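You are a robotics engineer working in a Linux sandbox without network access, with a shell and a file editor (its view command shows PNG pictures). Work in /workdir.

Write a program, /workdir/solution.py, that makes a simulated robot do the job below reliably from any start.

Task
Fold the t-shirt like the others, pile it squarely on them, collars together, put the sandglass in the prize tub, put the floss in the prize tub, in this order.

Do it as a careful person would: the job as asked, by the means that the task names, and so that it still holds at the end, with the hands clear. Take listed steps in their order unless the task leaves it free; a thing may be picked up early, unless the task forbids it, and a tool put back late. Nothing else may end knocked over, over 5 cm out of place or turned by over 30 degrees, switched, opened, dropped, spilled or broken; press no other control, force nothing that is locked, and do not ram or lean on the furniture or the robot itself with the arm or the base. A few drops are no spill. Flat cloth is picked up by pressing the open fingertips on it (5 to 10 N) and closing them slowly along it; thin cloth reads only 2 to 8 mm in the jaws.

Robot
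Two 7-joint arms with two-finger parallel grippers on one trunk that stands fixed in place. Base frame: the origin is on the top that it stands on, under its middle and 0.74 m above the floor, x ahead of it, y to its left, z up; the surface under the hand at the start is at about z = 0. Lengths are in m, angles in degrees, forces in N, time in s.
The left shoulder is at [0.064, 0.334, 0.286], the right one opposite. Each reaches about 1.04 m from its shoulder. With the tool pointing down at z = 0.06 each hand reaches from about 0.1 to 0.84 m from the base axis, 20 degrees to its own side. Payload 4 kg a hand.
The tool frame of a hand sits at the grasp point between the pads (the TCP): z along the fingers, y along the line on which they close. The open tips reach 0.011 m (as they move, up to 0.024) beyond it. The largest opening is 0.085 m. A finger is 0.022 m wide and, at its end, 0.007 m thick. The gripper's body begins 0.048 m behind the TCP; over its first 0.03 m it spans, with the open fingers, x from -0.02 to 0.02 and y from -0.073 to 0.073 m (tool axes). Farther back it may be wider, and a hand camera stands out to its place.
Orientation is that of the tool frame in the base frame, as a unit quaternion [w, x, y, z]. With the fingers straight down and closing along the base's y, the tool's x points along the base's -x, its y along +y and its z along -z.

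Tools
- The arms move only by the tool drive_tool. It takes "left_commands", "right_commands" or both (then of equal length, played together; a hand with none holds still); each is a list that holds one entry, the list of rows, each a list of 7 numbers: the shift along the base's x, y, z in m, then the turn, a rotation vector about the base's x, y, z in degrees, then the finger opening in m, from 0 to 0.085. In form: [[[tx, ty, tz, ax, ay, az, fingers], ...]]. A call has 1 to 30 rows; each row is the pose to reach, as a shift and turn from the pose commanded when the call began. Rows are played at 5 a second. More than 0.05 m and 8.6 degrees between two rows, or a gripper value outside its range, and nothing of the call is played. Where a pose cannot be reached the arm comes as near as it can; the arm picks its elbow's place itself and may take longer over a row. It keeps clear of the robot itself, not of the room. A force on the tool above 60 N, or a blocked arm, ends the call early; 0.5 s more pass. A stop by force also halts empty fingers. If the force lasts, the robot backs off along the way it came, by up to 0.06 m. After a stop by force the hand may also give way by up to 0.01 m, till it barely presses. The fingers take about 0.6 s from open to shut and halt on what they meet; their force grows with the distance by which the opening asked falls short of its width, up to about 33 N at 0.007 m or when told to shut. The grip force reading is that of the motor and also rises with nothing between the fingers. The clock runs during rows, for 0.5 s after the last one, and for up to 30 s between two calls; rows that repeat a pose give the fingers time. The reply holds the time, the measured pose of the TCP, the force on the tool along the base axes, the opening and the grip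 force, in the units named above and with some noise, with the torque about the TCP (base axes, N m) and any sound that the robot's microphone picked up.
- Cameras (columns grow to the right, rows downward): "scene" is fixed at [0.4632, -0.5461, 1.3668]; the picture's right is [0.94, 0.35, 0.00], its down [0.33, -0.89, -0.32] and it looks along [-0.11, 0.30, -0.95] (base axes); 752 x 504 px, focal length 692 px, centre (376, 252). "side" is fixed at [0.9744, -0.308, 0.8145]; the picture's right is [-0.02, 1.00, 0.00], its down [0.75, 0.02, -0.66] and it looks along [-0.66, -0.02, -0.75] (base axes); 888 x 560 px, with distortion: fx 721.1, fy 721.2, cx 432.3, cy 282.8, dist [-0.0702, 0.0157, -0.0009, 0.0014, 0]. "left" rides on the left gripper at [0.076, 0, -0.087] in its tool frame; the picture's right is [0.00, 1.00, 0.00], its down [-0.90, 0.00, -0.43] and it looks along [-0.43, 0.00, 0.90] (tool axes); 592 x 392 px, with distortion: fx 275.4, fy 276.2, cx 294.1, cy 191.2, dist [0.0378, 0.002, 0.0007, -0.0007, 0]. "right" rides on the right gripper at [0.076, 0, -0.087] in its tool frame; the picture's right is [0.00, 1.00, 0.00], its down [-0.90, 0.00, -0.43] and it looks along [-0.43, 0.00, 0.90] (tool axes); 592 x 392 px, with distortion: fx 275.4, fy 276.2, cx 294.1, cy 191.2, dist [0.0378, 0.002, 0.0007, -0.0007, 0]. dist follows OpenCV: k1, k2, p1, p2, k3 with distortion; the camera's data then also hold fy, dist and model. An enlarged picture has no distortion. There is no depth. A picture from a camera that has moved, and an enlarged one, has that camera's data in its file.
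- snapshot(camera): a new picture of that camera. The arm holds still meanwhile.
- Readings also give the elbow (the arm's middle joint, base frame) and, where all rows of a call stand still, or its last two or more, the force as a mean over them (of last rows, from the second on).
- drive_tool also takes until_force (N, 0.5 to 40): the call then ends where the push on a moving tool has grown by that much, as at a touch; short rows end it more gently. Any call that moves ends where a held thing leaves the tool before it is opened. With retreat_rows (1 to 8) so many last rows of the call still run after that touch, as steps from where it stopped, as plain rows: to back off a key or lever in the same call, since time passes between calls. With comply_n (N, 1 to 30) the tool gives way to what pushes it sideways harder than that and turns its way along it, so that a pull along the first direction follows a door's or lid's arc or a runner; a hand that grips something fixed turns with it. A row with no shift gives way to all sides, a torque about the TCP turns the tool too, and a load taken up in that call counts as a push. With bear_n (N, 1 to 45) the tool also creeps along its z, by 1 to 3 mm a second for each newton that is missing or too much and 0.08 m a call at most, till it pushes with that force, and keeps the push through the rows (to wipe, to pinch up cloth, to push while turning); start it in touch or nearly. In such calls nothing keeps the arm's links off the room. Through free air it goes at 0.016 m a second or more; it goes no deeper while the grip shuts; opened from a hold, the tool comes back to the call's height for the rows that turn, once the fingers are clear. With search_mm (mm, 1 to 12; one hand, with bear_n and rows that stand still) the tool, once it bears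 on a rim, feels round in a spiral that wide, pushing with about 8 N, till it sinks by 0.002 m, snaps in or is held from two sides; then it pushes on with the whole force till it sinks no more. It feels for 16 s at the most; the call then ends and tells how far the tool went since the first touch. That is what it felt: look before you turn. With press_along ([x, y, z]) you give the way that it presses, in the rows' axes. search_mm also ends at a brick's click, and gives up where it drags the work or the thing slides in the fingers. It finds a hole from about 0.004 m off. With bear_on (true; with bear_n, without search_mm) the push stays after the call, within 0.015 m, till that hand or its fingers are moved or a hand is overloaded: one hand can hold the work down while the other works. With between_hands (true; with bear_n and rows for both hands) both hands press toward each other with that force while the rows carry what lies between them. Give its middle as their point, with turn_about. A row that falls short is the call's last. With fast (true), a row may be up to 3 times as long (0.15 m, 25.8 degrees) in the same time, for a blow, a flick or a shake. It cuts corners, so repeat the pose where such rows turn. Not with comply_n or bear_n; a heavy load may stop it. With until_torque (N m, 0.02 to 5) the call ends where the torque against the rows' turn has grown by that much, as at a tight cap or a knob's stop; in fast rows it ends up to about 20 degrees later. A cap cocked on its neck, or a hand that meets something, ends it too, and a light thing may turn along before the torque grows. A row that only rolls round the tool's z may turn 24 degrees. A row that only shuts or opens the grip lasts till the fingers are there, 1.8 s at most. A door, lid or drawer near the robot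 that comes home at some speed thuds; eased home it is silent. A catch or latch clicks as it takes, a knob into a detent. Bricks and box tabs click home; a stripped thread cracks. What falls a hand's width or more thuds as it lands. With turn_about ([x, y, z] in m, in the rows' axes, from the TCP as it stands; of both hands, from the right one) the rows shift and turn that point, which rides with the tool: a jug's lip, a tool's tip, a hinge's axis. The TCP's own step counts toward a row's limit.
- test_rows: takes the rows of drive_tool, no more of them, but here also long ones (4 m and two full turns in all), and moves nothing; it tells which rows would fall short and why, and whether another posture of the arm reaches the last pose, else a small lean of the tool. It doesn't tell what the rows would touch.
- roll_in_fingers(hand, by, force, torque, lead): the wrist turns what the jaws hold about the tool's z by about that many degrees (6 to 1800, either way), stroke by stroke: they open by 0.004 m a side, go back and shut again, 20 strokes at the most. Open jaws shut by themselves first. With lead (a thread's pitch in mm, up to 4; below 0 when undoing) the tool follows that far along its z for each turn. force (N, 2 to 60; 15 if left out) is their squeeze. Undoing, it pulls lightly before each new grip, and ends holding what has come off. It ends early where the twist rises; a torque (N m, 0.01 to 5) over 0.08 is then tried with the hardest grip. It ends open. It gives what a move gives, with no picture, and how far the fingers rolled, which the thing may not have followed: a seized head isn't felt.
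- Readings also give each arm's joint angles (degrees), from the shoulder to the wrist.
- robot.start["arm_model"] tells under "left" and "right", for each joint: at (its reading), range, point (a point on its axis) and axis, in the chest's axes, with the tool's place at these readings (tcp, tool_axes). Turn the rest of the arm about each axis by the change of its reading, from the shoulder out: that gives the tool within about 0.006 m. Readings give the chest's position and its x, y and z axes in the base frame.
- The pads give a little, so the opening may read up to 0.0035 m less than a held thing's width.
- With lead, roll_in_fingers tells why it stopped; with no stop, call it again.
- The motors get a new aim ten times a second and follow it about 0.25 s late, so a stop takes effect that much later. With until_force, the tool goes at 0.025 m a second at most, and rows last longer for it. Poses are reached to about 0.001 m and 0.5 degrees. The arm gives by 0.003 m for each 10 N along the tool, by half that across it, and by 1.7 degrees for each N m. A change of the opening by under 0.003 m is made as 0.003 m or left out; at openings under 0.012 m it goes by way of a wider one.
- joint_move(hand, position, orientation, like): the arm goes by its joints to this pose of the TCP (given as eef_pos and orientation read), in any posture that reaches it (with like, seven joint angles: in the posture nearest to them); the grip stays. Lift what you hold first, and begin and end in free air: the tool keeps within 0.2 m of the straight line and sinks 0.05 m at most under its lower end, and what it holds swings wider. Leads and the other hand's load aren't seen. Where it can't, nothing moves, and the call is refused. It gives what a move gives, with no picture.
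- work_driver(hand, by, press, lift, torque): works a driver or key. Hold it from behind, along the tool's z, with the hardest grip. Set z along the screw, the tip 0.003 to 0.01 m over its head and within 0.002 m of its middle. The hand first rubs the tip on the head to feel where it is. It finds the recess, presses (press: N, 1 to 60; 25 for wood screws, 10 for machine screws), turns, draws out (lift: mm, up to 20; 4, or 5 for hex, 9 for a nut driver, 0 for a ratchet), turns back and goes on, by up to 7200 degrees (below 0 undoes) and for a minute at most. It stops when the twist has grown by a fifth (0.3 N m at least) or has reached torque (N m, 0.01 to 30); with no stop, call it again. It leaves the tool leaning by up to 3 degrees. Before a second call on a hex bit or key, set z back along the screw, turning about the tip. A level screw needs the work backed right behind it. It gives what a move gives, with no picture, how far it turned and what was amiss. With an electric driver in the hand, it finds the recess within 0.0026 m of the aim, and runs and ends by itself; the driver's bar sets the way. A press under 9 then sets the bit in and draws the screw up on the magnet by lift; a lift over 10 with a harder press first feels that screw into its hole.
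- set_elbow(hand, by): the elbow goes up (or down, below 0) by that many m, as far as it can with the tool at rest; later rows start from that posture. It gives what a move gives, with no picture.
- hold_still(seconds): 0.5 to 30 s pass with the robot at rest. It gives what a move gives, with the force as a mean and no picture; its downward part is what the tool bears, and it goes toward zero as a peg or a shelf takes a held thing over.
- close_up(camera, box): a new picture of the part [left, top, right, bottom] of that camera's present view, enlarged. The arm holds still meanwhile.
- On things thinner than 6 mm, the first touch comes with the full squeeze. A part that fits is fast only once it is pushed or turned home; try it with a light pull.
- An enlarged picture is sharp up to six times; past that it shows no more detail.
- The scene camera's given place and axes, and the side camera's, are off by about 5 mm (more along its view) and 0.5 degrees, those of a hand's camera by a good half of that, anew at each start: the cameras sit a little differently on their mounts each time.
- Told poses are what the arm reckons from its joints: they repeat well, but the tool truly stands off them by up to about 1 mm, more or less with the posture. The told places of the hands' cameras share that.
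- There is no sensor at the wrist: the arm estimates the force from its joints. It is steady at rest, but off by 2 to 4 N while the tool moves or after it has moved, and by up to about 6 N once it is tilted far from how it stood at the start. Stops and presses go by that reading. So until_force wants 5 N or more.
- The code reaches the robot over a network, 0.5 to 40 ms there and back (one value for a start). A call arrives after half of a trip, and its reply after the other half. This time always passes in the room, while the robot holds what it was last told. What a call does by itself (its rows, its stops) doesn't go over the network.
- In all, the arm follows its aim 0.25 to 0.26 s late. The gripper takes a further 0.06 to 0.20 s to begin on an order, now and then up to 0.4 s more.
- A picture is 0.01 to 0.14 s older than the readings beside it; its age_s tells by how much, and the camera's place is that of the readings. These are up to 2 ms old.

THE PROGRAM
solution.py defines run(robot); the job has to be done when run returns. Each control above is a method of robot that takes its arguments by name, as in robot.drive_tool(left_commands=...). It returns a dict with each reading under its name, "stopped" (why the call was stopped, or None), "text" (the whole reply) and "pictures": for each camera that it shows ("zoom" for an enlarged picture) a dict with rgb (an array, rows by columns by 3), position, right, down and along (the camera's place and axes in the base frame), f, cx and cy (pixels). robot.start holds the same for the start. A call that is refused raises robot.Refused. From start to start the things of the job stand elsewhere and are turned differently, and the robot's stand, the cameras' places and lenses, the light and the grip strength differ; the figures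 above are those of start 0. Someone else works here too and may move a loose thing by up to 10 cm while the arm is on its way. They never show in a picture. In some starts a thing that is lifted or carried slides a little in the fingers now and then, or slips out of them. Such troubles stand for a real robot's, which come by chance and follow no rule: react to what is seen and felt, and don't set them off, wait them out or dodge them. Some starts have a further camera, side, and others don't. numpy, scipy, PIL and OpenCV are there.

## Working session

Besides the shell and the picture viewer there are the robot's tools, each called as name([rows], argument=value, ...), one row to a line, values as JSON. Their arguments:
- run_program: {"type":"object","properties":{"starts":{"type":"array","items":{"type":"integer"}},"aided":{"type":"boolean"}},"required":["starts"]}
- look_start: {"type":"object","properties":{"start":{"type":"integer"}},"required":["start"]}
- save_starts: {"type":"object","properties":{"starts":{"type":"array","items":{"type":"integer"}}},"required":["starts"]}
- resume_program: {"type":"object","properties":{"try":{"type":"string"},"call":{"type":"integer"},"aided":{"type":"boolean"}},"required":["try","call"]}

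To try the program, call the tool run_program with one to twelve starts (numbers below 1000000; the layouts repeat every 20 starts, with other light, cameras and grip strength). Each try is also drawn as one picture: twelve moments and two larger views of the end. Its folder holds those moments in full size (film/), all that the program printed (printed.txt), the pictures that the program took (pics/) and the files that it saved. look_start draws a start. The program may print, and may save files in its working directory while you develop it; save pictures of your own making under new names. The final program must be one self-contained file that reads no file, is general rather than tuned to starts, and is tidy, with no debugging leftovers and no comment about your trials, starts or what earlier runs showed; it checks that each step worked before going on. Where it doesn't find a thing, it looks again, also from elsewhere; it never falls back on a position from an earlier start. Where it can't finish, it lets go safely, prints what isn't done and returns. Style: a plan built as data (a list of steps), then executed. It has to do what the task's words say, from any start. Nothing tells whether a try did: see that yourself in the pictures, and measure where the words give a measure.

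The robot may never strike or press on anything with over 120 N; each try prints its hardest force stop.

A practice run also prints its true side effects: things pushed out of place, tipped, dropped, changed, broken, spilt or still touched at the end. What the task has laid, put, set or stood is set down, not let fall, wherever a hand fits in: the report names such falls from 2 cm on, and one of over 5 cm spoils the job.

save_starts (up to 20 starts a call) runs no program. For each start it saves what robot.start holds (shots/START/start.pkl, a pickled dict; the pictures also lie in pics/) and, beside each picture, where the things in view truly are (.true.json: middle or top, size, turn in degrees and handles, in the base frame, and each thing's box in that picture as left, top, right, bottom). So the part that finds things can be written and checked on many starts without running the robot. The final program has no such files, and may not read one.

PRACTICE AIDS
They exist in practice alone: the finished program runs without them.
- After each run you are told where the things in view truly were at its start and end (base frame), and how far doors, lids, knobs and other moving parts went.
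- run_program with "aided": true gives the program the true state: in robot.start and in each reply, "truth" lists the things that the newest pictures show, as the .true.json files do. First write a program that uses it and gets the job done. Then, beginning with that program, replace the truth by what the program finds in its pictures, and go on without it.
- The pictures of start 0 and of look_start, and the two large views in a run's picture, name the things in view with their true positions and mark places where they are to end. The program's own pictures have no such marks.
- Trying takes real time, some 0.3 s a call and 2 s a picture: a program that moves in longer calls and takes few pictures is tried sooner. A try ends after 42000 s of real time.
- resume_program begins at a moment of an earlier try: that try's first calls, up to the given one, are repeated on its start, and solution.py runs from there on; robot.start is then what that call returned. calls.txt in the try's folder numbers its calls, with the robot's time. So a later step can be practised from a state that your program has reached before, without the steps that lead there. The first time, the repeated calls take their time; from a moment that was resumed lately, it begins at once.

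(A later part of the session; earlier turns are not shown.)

View /workdir/v/m.png

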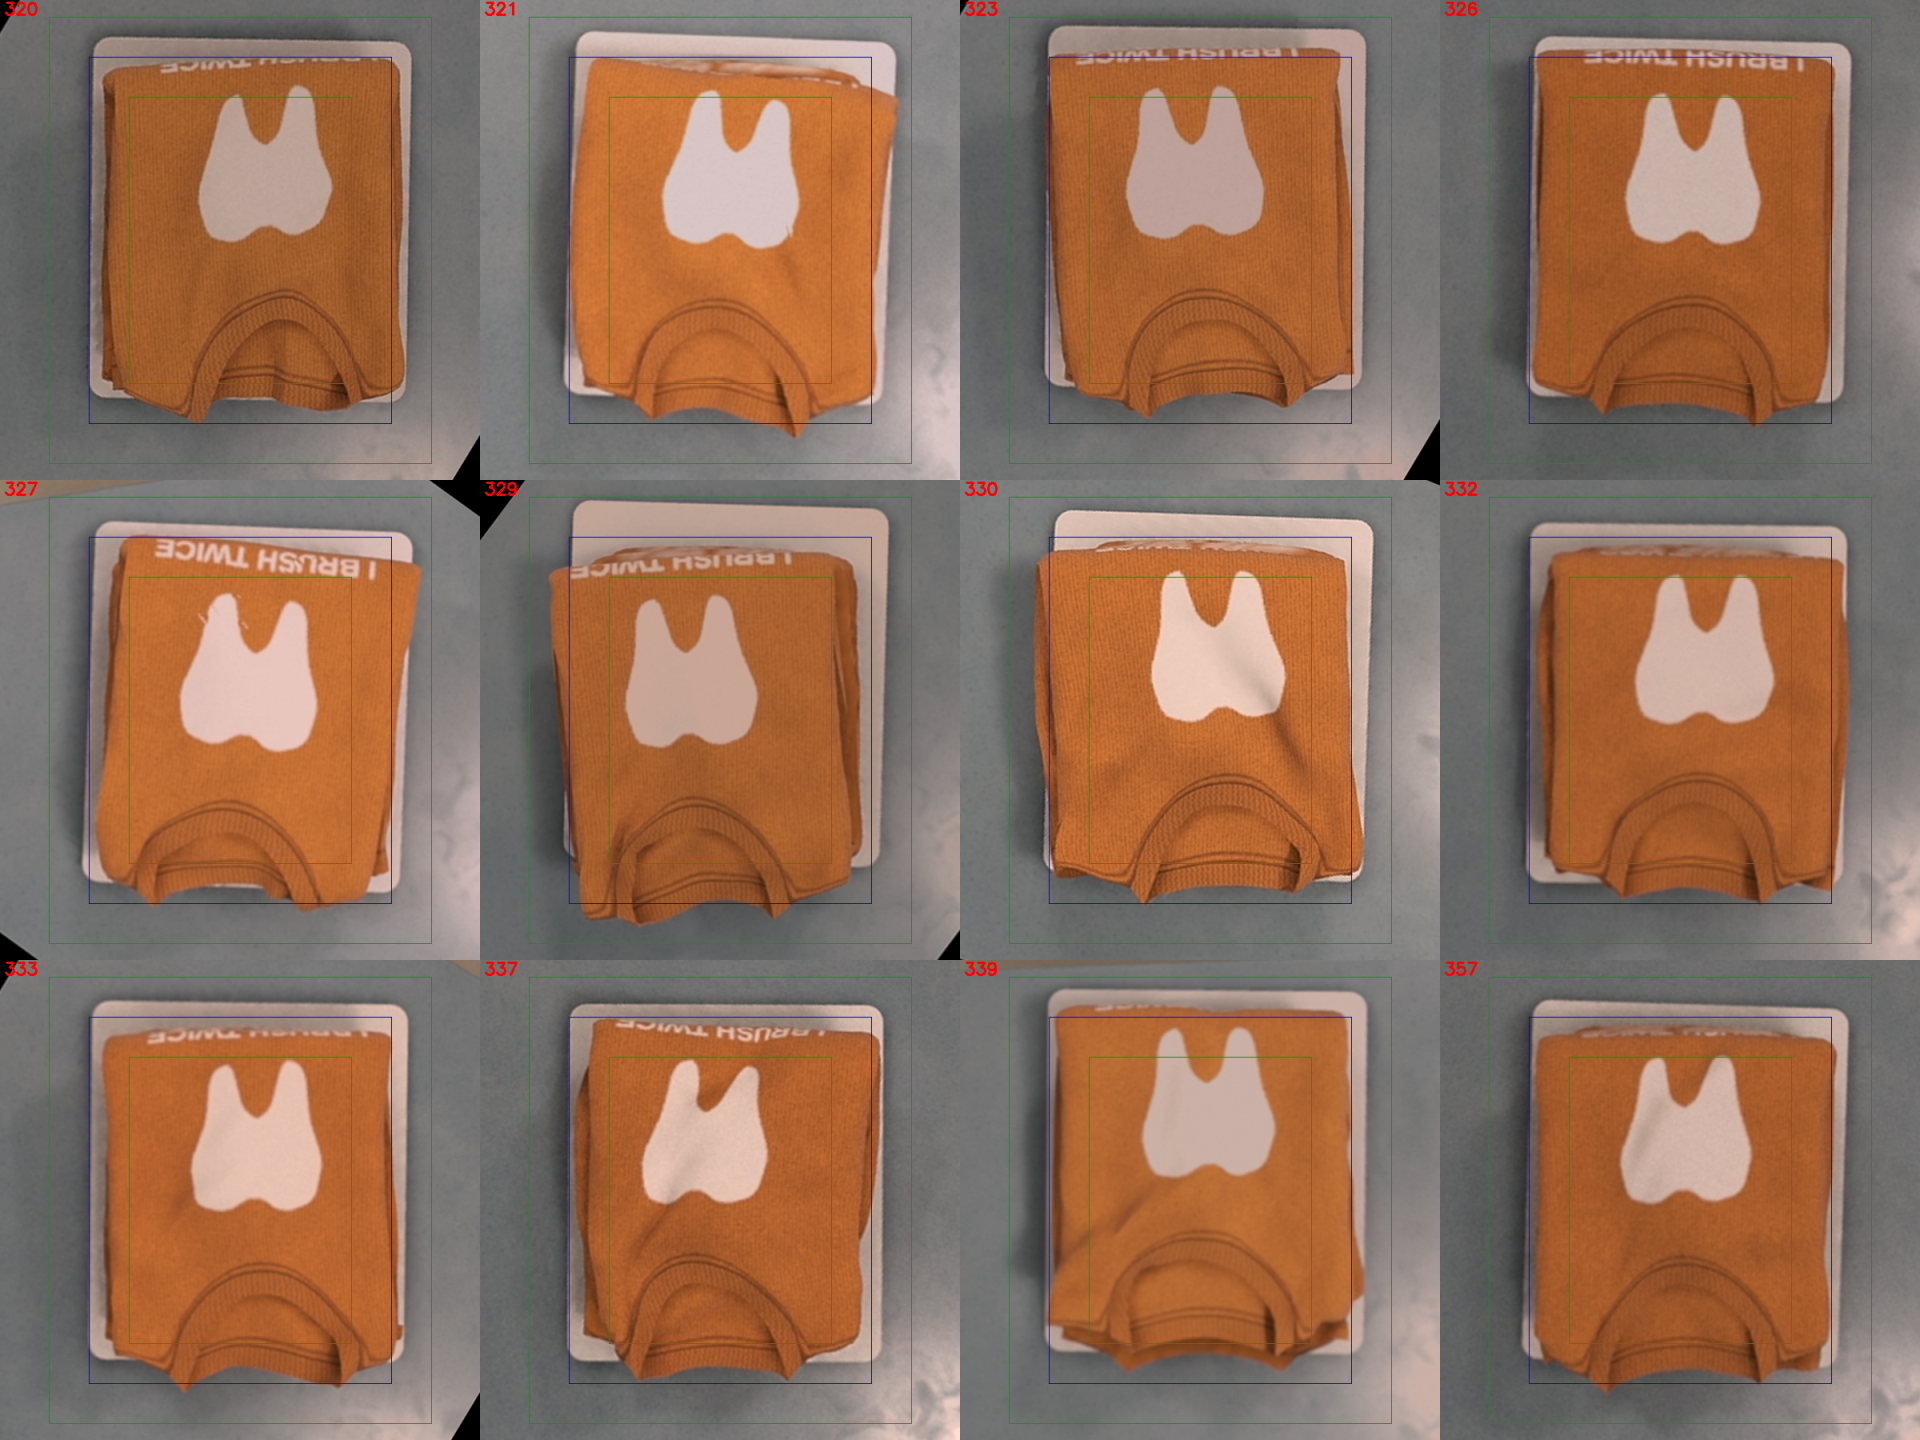

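```bash
cd /workdir && sed -n 420,900p solution.py
```

```text
def grown(mask, margin):
    return distance_to(mask) <= margin


def hues(rgb):
    """The logarithms of red over green and of blue over green."""
    r, g, b = cv2.split(np.log(cv2.GaussianBlur(rgb, (0, 0), 1.0).astype(np.float32) + 4))
    return r - g, b - g


def table_colour(rgb):
    """The colour of the commonest hue in a picture."""
    red, blue_ = hues(rgb)
    counts, reds, blues = np.histogram2d(red.ravel(), blue_.ravel(), 40, [[-0.6, 0.2], [-0.3, 0.5]])
    i, j = np.unravel_index(np.argmax(ndimage.gaussian_filter(counts, 1.0)), counts.shape)
    return np.median(rgb[np.hypot(red - reds[i] - 0.01, blue_ - blues[j] - 0.01) < 0.07], 0)


# These tests take pictures that are balanced so that the table looks grey.

def orange(rgb):
    red, blue_ = hues(rgb)
    return (red > 0.26) & (red - blue_ > 0.6)


def green(rgb):
    red, blue_ = hues(rgb)
    return (red < -0.1) & (blue_ < -0.14)


def purple(rgb):
    red, blue_ = hues(rgb)
    return (red > 0.1) & (blue_ > 0.1)


def blue(rgb):
    red, blue_ = hues(rgb)
    return (red < -0.14) & (blue_ > 0.16)


def far_edge(rgb, seen):
    """Where the grey of the table ends, along x."""
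    middle = seen & painted(rectangle(0.4, 0.85, -0.4, 0.4))
    red, blue_ = hues(rgb)
    grey = middle & (np.abs(red - blue_) < 0.13)
    rows = np.flatnonzero(grey.sum(1) > 0.45 * np.maximum(middle.sum(1), 100))
    return rows.max() * RES + MAP_CORNER[0] if len(rows) else 0.6


def print_on(mask, cloth):
    """The white print: the largest hole in a patch of cloth."""
    holes = blobs(mask & ~cloth, 0.0008)
    return holes[0] if holes else np.zeros(MAP_SHAPE, bool)


# ---------------------------------------------------------------- the shirt
# The shirt's frame has its origin in the middle of the hem and its x toward the collar.

BODY = mirrored([(0.0, 0.158), (0.255, 0.158), (0.365, 0.135), (0.43, 0.052), (0.42, 0.0)])
SHIRT = mirrored([(0.0, 0.158), (0.255, 0.158), (0.25, 0.197), (0.328, 0.248), (0.37, 0.185), (0.437, 0.052),
                  (0.426, 0.0)])
HEM_CORNERS, SLEEVE_TIPS = mirrored([(0.0, 0.158)]), mirrored([(0.3, 0.245)])
LAID_BY_SLEEVES = mirrored([(0.0, 0.158), (0.24, 0.158), (0.28, 0.235), (0.3, 0.22), (0.285, 0.0)])
LAID_ASKEW = np.vstack([mirrored([(0.292, 0.243), (0.378, 0.135), (0.425, 0.051), (0.408, 0.0)]),
                        [(0.222, -0.184), (0.247, -0.158), (0.0, -0.158)]])     # from a sleeve and the opposite corner
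NECKLINES = [radius * toward(np.linspace(-half, half, 25)) - (radius, 0)      # the collar's seam in front and behind
             for radius, half in ((0.061, 72), (0.115, 32))]
HALF_WIDTH = 0.09       # of a folded shirt
FLAP = 0.069            # how much of each side is folded in
HOLDS = {"left": 0.065, "right": -0.065}        # how far from its middle line the hands take a folded shirt
BITE = 0.026            # how much of an edge a pinch takes
ON_CLOTH = 0.029        # the height of the TCP when the fingertips just meet flat cloth
PACKET = rectangle(0.0, 0.22, -HALF_WIDTH, HALF_WIDTH)

FOLD_STATIONS = [
    (1.0, 0.03, {"left": (0.02, -0.15), "right": (0.3, -0.2)}),
    (1.0, 0.03, {"right": (0.02, 0.15), "left": (0.3, 0.2)}),
    (1.0, 0.03, {hand: (0.4, b) for hand, b in HOLDS.items()}),
    (4.0, 0.03, {hand: (-0.015, b) for hand, b in HOLDS.items()}),
]


def folded(outline, sides):
    """An outline with the given sides (-1 right, 1 left) folded in."""
    points = outline_points(outline, 0.004)
    points[:, 1] = np.clip(points[:, 1], -HALF_WIDTH if -1 in sides else -1, HALF_WIDTH if 1 in sides else 1)
    return points


STRIP = folded(BODY, (-1, 1))


@dataclass
class Grip:
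    """A pinch: where the fingertips shut and, on an edge, the way into the cloth and the tilt that way,
    which grows by the scoop as they shut. A hand close beside the other must not lean sideways to reach it."""
    xy: np.ndarray
    yaw: float
    opening: float = 0.04
    inward: tuple = (0.0, 0.0)
    tilt: float = 0.0
    scoop: float = 0.0
    close_beside: bool = False

    def pose(self, hand, z, share=1.0):
        """The pose with a share of the opening left; on an edge the inner finger keeps its place."""
        tilt = np.multiply(self.inward, self.tilt + self.scoop * (1 - share))
        stroke, leeway = np.multiply(self.inward, self.opening / 2), self.yaw + 90 * self.close_beside
        lean = least_lean(hand, at([self.xy, self.xy - stroke], ON_CLOTH), leeway, tilt, 15)
        return on_tips(aim(at(self.xy - share * stroke, z), self.yaw, lean, share * self.opening))

    def hover(self, hand, z):
        pose = self.pose(hand, z)
        return aim(pose[:3], self.yaw, least_lean(hand, pose[:3], wish=pose[4:6], most=30), self.opening)

    def too_far(self, hand):
        pose = self.pose(hand, ON_CLOTH)
        return norm(skeleton(hand, pose[:3], pose[4:6])[1] - SHOULDER[hand]) > UPPER_ARM + FOREARM - 0.005


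def edge_grip(edge, inward, yaw, bite=BITE, scoop=0.0):
    """A pinch with one finger down on the table outside an edge, which it sweeps against the other."""
    return Grip(edge + bite * toward(inward), yaw, min(bite + 0.012, OPEN), toward(inward), 5.0 + scoop / 8, scoop)


@dataclass
class Match:
    """How an outline lies on the cloth: the share of it that is covered, and the cloth's share outside it."""
    frame: Frame
    cover: float
    stray: float

    @property
    def fit(self):
        return self.cover - self.stray


class Cloth:
    """The loose shirt as seen from above."""

    def __init__(self, blob, rgb):
        self.mask, self.rgb = filled(blob), rgb
        self.print = print_on(self.mask, blob)
        self.points, self.contour = points_of(self.mask), contour_of(self.mask)
        self.centre = self.points.mean(0)
        self.outside = distance_to(self.mask) - distance_to(~self.mask)

    def print_place(self, frame):
        return frame.local(points_of(self.print)).mean(0)

    def hem_error(self, frame):
        """How far the cloth's edge is at most from the hem and the lower sides of a shirt in this frame."""
        rim = outline_points(rectangle(0.0, 0.2, -0.158, 0.158), 0.01)
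        return np.abs(sample(self.outside, frame.world(rim[rim[:, 0] < 0.12]), 1)).max()

    def seams(self):
        """How clearly each place shows a thin dark line, from 0 to 1."""
        shade = np.log(cv2.GaussianBlur(self.rgb[..., 0], (0, 0), 0.8).astype(np.float32) + 4)
        inner = self.outside < -0.006
        lines = cv2.morphologyEx(shade, cv2.MORPH_BLACKHAT, np.ones((7, 7), np.uint8)) * inner
        return cv2.dilate(np.clip((lines - 3 * np.median(lines[inner])) / 0.04, 0, 1), np.ones((3, 3), np.uint8))

    def neckline(self, frame, area, line):
        """How clearly a collar's seam shows at best within an area of a frame, and how far along the frame."""
        seams, places = self.seams(), inner_points(area, 0.002)
        scores = np.max([sample(seams, Frame(frame.world(places)[:, None], frame.angle + turn).world(line)).mean(1)
                         for turn in range(-12, 13, 6)], 0)
        return scores.max(), places[np.argmax(scores), 0]

    def face_up(self, frame):
        """Whether the front lies up: the print shows, or the collar is folded over and shows its back."""
        printed = area_of(self.print & painted(frame.world(rectangle(0.17, 0.27, -0.08, 0.08)))) > 0.0005
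        if sample(self.mask, frame.world([(0.36, 0.0)])).all():
            return printed
        front, back = (self.neckline(frame, rectangle(0.11, 0.31, -0.06, 0.06), line)[0] for line in NECKLINES)
        return back > front and (printed or back > 0.65)

    def sleeves_out(self, frame):
        """Whether neither sleeve is tucked under the shirt, which would cut its shoulder short."""
        return all(side * self.extent(frame, 1, side, (0.355, 0.365)) > 0.16 for side in (1, -1))

    def neck(self, frame):
        """How far to the left of a shirt's middle line its collar lies."""
        local = frame.local(self.contour)
        tips = (local[np.abs(local[:, 1] - 0.052 * side) < 0.03] for side in (1, -1))
        return np.mean([points[np.argmax(points[:, 0] + 0.15 * np.abs(points[:, 1])), 1] for points in tips])

    def bulge(self, frame):
        """By how much the sleeves stand out at most from the folded-in sides of a shirt, and where."""
        found = []
        for side, a in itertools.product((1, -1), np.arange(0.29, 0.36, 0.01)):
            b = self.extent(frame, 1, side, (a - 0.005, a + 0.005))
            found.append((side * (b - self.edge(frame, side, 0.22, 0.27)), a, b))
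        return max(found)

    def tip_near(self, place, within=0.045):
        """The outermost point of the cloth near a place."""
        away = norm(self.contour - place)
        near = self.contour[away <= max(within, away.min() + 0.01)]
        return near[np.argmax(near @ unit(place - self.centre))]

    def tip_grip(self, tip):
        """A pinch on a tip, across the line from there into the cloth."""
        inward = unit(self.points[norm(self.points - tip) < 0.05].mean(0) - tip)
        return Grip(tip + 0.018 * inward, heading(inward))

    def hem_grips(self, frame):
        """Pinches on the hem next to its left and right corners."""
        left, right = (self.tip_near(corner, 0.03) for corner in frame.world(HEM_CORNERS))
        hem, inset = Frame((left + right) / 2, heading(left - right) - 90), norm(left - right) / 2 - 0.018
        return [edge_grip(hem.world((self.extent(hem, 0, -1, (b - 0.008, b + 0.008)), b)), hem.angle, hem.angle + 90)
                for b in (inset, -inset)]

    def extent(self, frame, axis, sign, band):
        """How far the cloth reaches along one of a frame's axes, within a band of the other."""
        local = frame.local(self.points)
        inside = local[(local[:, 1 - axis] >= min(band)) & (local[:, 1 - axis] <= max(band))]
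        if len(inside) < 50:
            raise Spoiled("there is no cloth where the shirt should lie")
        return sign * np.percentile(sign * inside[:, axis], 99.8)

    def edge(self, frame, side, start, end):
        """Where a side's edge runs for the most part between two places along a frame."""
        return np.median([self.extent(frame, 1, side, (a, a + 0.01)) for a in np.arange(start, end, 0.01)])

    def match(self, core, whole, about=None):
        """Lays an outline on the cloth, at any angle or about a given one; all but its core may be tucked away."""
        rim = np.vstack([outline_points(core, 0.008), outline_points(whole, 0.008)])
        inner = inner_points(whole, 0.014)
        near_edge, soft_mask = np.exp(-(self.outside / 0.009) ** 2), np.clip(0.5 - self.outside / 0.016, 0, 1)

        def score(frame):
            return (0.5 * sample(near_edge, frame.world(rim), 1).mean(-1)
                    + sample(soft_mask, frame.world(inner), 1).mean(-1))

        shifts = np.array(list(itertools.product(np.arange(-0.06, 0.061, 0.012), repeat=2)))
        guesses = []
        for angle in range(0, 360, 6) if about is None else about + np.arange(-24, 25, 6):
            origins = Frame(self.centre + shifts, angle).world(-inner.mean(0))
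            scores = score(Frame(origins[:, None], angle))
            guesses.append((scores.max(), *origins[np.argmax(scores)] * 200, angle))
        fits = [optimize.minimize(lambda p: -score(Frame(p[:2] / 200, p[2])), guess[1:], method="Nelder-Mead",
                                  options={"initial_simplex": guess[1:] + np.eye(4, 3), "xatol": 0.05})
                for guess in sorted(guesses)[-4:]]
        x, y, angle = min(fits, key=lambda fit: fit.fun).x
        frame = Frame(np.array([x, y]) / 200, wrap(angle))
        core_mask = painted(frame.world(core))
        stray = self.mask & ~grown(painted(frame.world(whole)), 0.012)
        return Match(frame, area_of(core_mask & (self.outside < 0.006)) / area_of(core_mask),
                     area_of(stray) / area_of(core_mask))


@dataclass
class Pile:
    """The folded shirts: the frame is in their middle, with x from the collars to the fold."""
    frame: Frame
    length: float
    width: float
    top: float

    def zone(self, margin):
        a, b = self.length / 2 + margin, self.width / 2 + margin
        return painted(self.frame.world(rectangle(-a, a, -b, b)))


def folded_shirts(rgb, seen):
    """The patches of a top view that are wholly in view and look like a folded shirt, each with its print."""
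    cloth, found = orange(rgb) & seen, []
    for blob in blobs(cloth, 0.015):
        mask = filled(blob)
        _, length, width = enclosing_box(contour_of(mask))
        tooth = print_on(mask, cloth)
        if tooth.any() and area_of(mask) > 0.83 * length * width and 0.15 < width < length < 0.28:
            found.append((mask, tooth))
    return found


# ---------------------------------------------------------------- looking

class Eyes:
    """Takes pictures with the hands' cameras."""

    def __init__(self, robot, arms):
        self.robot, self.arms, self.gain = robot, arms, {}

    def picture(self, hand, box=CLEAR_BOX):
        picture = dict(self.robot.close_up(camera=hand, box=box)["pictures"]["zoom"])
        rgb = np.asarray(picture["rgb"], np.uint8)
        if hand not in self.gain:
            self.gain[hand] = 110 / table_colour(rgb)
        picture["rgb"] = np.clip(rgb * self.gain[hand], 0, 255).astype(np.uint8)
        return picture

    @staticmethod
    def view(hands, xy, height, yaws):
        """The hand and pose that best bring a camera straight over a place, as high as asked if that is in reach."""
        options = []
        for hand, yaw, z in itertools.product(hands, yaws, height - np.arange(0, 0.15, 0.02)):
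            pose = aim((0, 0, 0), yaw, -12 * toward(yaw))
            pose[:3] = at(xy, max(z, 0.26)) - tool_rotation(pose).apply(CAMERA_ON_TOOL)
            cost = strain(hand, pose[:3], pose[4:6]) + 0.4 * (height - z) + 3e-4 * abs(yaw - 180)
            options.append((cost + abs(within_wrist(hand, pose, yaw) - yaw) - 0.02 * SIDE[hand] * xy[1], hand, pose))
        return min(options, key=lambda option: option[0])[1:]

    def look(self, xy, height, hands=HANDS, yaws=(180, 135, 225, 90, 270)):
        """A picture from above a place, with the other hand out of the way."""
        hand, pose = self.view(hands, xy, height, yaws)
        if not self.arms.laden[hand]:
            pose[6] = OPEN
        self.arms.travel({hand: pose, OTHER[hand]: rest_pose(OTHER[hand])})
        return self.picture(hand)

    def look_with_both(self, x, spread):
        goals = dict(self.view([hand], (x, SIDE[hand] * spread), 0.63, [180]) for hand in HANDS)
        for pose in goals.values():
            pose[6] = OPEN
        self.arms.travel(goals)
        return [self.picture(hand) for hand in HANDS]


# ---------------------------------------------------------------- handling cloth

HOVER = 0.16            # the height at which empty hands come over their work
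HANG = 0.16             # how far from its fold a folded shirt is pinched
THIN, THICK = 0.0012, 0.0048        # the least jaw opening on one layer of cloth, and on a whole folded shirt
SWEEP = 0.035           # how far the fingers smooth an edge that they have laid down
CREEP = 0.008           # how far the pile goes along with a shirt that is drawn down onto it
COLLAR_STROKE = [(-0.04, 0.14), (-0.04, 0.055), (-0.106, 0.049), (-0.106, 0.12)]     # along the pile, over its top
STROKE_DEPTHS = np.arange(-0.008, 0.023, 0.003)     # how much lower each stroke goes
FLAT = 0.009            # a stroke that goes so much lower leaves nothing of the collar standing
CAMERAS_APART = {"left": 270.0, "right": 90.0}      # yaws that let the hands work side by side
SIGNS = {"tub": (green, 0.002), "sandglass": (purple, 0.00012), "floss": (blue, 0.00012)}    # colour, least area
PLACES = np.array(list(itertools.product(np.arange(0.14, 0.72, 0.015), np.arange(-0.39, 0.4, 0.015))))


@dataclass
class Prize:
    """A small thing: how high it stands, and where it goes in the tub, from the tub's middle."""
    height: float
    spot: tuple
    neighbour: str


PRIZES = {"sandglass": Prize(0.07, (0.026, 0.017), "floss"), "floss": Prize(0.042, (0.02, 0.008), "sandglass")}
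FLOOR, RIM = 0.006, 0.037       # the heights of the tub's and the tray's floors, and of the tub's rim


@dataclass
class Sling:
    """Cloth in one or two hands: a frame between them, and each hand's offset and yaw in that frame."""
    frame: Frame
    offset: dict
    yaw: dict

    @staticmethod
    def of(grips, frame):
        return Sling(frame, {hand: frame.local(grip.xy) for hand, grip in grips.items()},
                     {hand: grip.yaw - frame.angle for hand, grip in grips.items()})

    def path(self, *stops, z=ON_CLOTH):
        """The legs through some stops (frame, height, outward lean, longest step); a repeated stop is a pause."""
        now, legs = np.r_[self.frame.origin, z, self.frame.angle, 0.0], []
        for frame, z, lean, step in stops:
            goal = np.r_[frame.origin, z, frame.angle, lean]
            count = math.ceil(max(norm((goal - now)[:3]) / step, abs(goal[3] - now[3]) / 12, 1))
            for p in np.linspace(now, goal, count + 1)[1:]:
                places = {hand: at(Frame(p[:2], p[3]).world(offset), p[2]) for hand, offset in self.offset.items()}
                legs.append({hand: on_tips(easy(hand, place, p[3] + self.yaw[hand], lean=p[4]))
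                             for hand, place in places.items()})
            now = goal
        return legs

    def laying(self, centre, target, length, spare=0.0, turn=0.4, peel=False, z=ON_CLOTH):
        """The legs that hang cloth of some length up over its centre, with a share of the turn made, and draw it down
        until the hands stand at the target; the spare part of its length is let down in a heap first.
        Dragged off the table, sleeves fall to the upper side; peeled off, they fall to the lower one,
        as a turned-over shirt needs."""
        start, first = self.frame, target.ahead(length - spare + 0.045)
        way, turn = centre - start.origin, turn * (target.angle - start.angle)
        lift = [(Frame(start.origin + 0.3 * way, start.angle), max(z, 0.17), 0, 0.06)]
        if peel:
            lift = [(Frame(start.origin + 0.15 * way, start.angle), 0.24, 0, 0.06),
                    (Frame(start.origin + 0.33 * unit(way), start.angle + turn / 2), length, 0, 0.06)]
        high = (Frame((centre + first.origin) / 2, start.angle + turn), length + 0.055, 0, 0.07)
        hanging, down = (first, length + 0.05, 0, 0.05), (target, 0.031, 0, 0.04)
        return self.path(*lift, high, hanging, hanging, (first, length - spare + 0.05, 0, 0.05),
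                         (target.ahead(0.06), 0.072, 0, 0.06), down, down, z=z)


@dataclass
class Lay:
    """A way to lay the shirt: with these pinches, so that the start frame between them becomes the target."""
    cost: float
    grips: dict
    start: Frame
    target: Frame
    spare: float = 0.0
    turns_over: bool = False


def pair_frame(grips, left_side=1):
    """The frame between two hands' pinches that has the left hand on the given side of its x."""
    left, right = (grips[hand].xy for hand in HANDS)
    return Frame((left + right) / 2, 90 + wrap(heading(left - right) - 90) - 90 * left_side)


def grip_effort(grips):
    """How awkward it is to reach two pinches; with the arms well crossed it cannot be done."""
    points = {hand: grip.xy for hand, grip in grips.items()}
    crossing = max(points["right"][1] - points["left"][1], 0)
    if crossing > 0.11 or any(grip.too_far(hand) for hand, grip in grips.items()):
        return np.inf
    return effort(TABLE, [(2.0, ON_CLOTH, points)]) + 0.6 * crossing


def laying_stations(held, length, spare=0.0):
    hanging = {hand: np.add(xy, (length - spare + 0.04, 0)) for hand, xy in held.items()}
    return [(0.5, 0.03, held), (1.3, length + 0.05, hanging)]


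def drape(span, depth, width):
    """The room that hanging cloth takes when it is drawn down onto the table."""
    return mirrored([(-0.02, span / 2 + 0.03), (0.7 * depth, width / 2), (depth, min(0.12, width / 2))])


class Job:
    """The robot's knowledge of the table and the skills that the plan's steps call."""

    def __init__(self, robot):
        self.arms = Arms(robot)
        self.eyes = Eyes(robot, self.arms)
        self.room = self.edge = self.pile = self.shirt = None
        self.places = {}

    # ---- the table

    def survey(self):
        """Finds the things on the table and the free room between them."""
        for x, spread in ((0.49, 0.22), (0.4, 0.2), (0.56, 0.32)):
            pictures = self.eyes.look_with_both(x, spread)
            rgb, seen = top_view(pictures)
            edge = far_edge(rgb, seen)
            seen &= painted(rectangle(0.1, edge + 0.05, -0.7, 0.7))
            things = {name: blobs(colour(rgb) & seen, least) for name, (colour, least) in SIGNS.items()}
            piles = [mask for mask, _ in folded_shirts(rgb, seen)]
            if all(things.values()) and (piles or self.pile):
                break
        else:
            raise Trouble("not everything on the table can be found")
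        self.places.update({name: points_of(found[0]).mean(0) for name, found in things.items()})
        if piles:
            leftmost = max((points_of(mask).mean(0) for mask in piles), key=lambda xy: xy[1])
            if self.pile is None or 0.04 < norm(leftmost - self.pile.frame.origin) < 0.15:
                self.measure_pile(leftmost)
        loose = blobs(orange(rgb) & seen & ~self.pile.zone(0.05), 0.004)
        self.places["shirt"] = points_of(loose[0]).mean(0) if loose else None
        taken = (self.pile.zone(0.015) | things["tub"][0] | grown(things["sandglass"][0] | things["floss"][0], 0.03)
                 | painted(rectangle(0.0, 0.07, -0.75, 0.75)))
        for hand in HANDS:
            taken |= painted(SHOULDER[hand][:2] + 0.06 * toward(np.arange(0, 360, 30)))
        self.room, self.edge = distance_to(taken) - distance_to(~taken), edge

    def clearance(self, points, overhang=0.0):
        """How far points are from the things on the table and from its far edge."""
        return np.minimum(sample(self.room, points), self.edge + 0.015 + overhang - points[..., 0])

    def measure_pile(self, xy):
        """Measures the pile from straight above; the first time a fingertip also feels how high it is."""
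        for height in (0.5, 0.6, 0.55, 0.62):
            picture = self.eyes.look(xy, height, ["left"])
            found = folded_shirts(*top_view([picture], 0.05))
            if found:
                mask, tooth = min(found, key=lambda shirt: norm(points_of(shirt[0]).mean(0) - xy))
                xy = points_of(mask).mean(0)
                if norm(xy - picture["position"][:2]) < 0.06:
                    break
        if not found:
            raise Trouble("the pile is not in view")
        top, eye = self.pile.top if self.pile else self.feel_height("left", xy), picture["position"]
```

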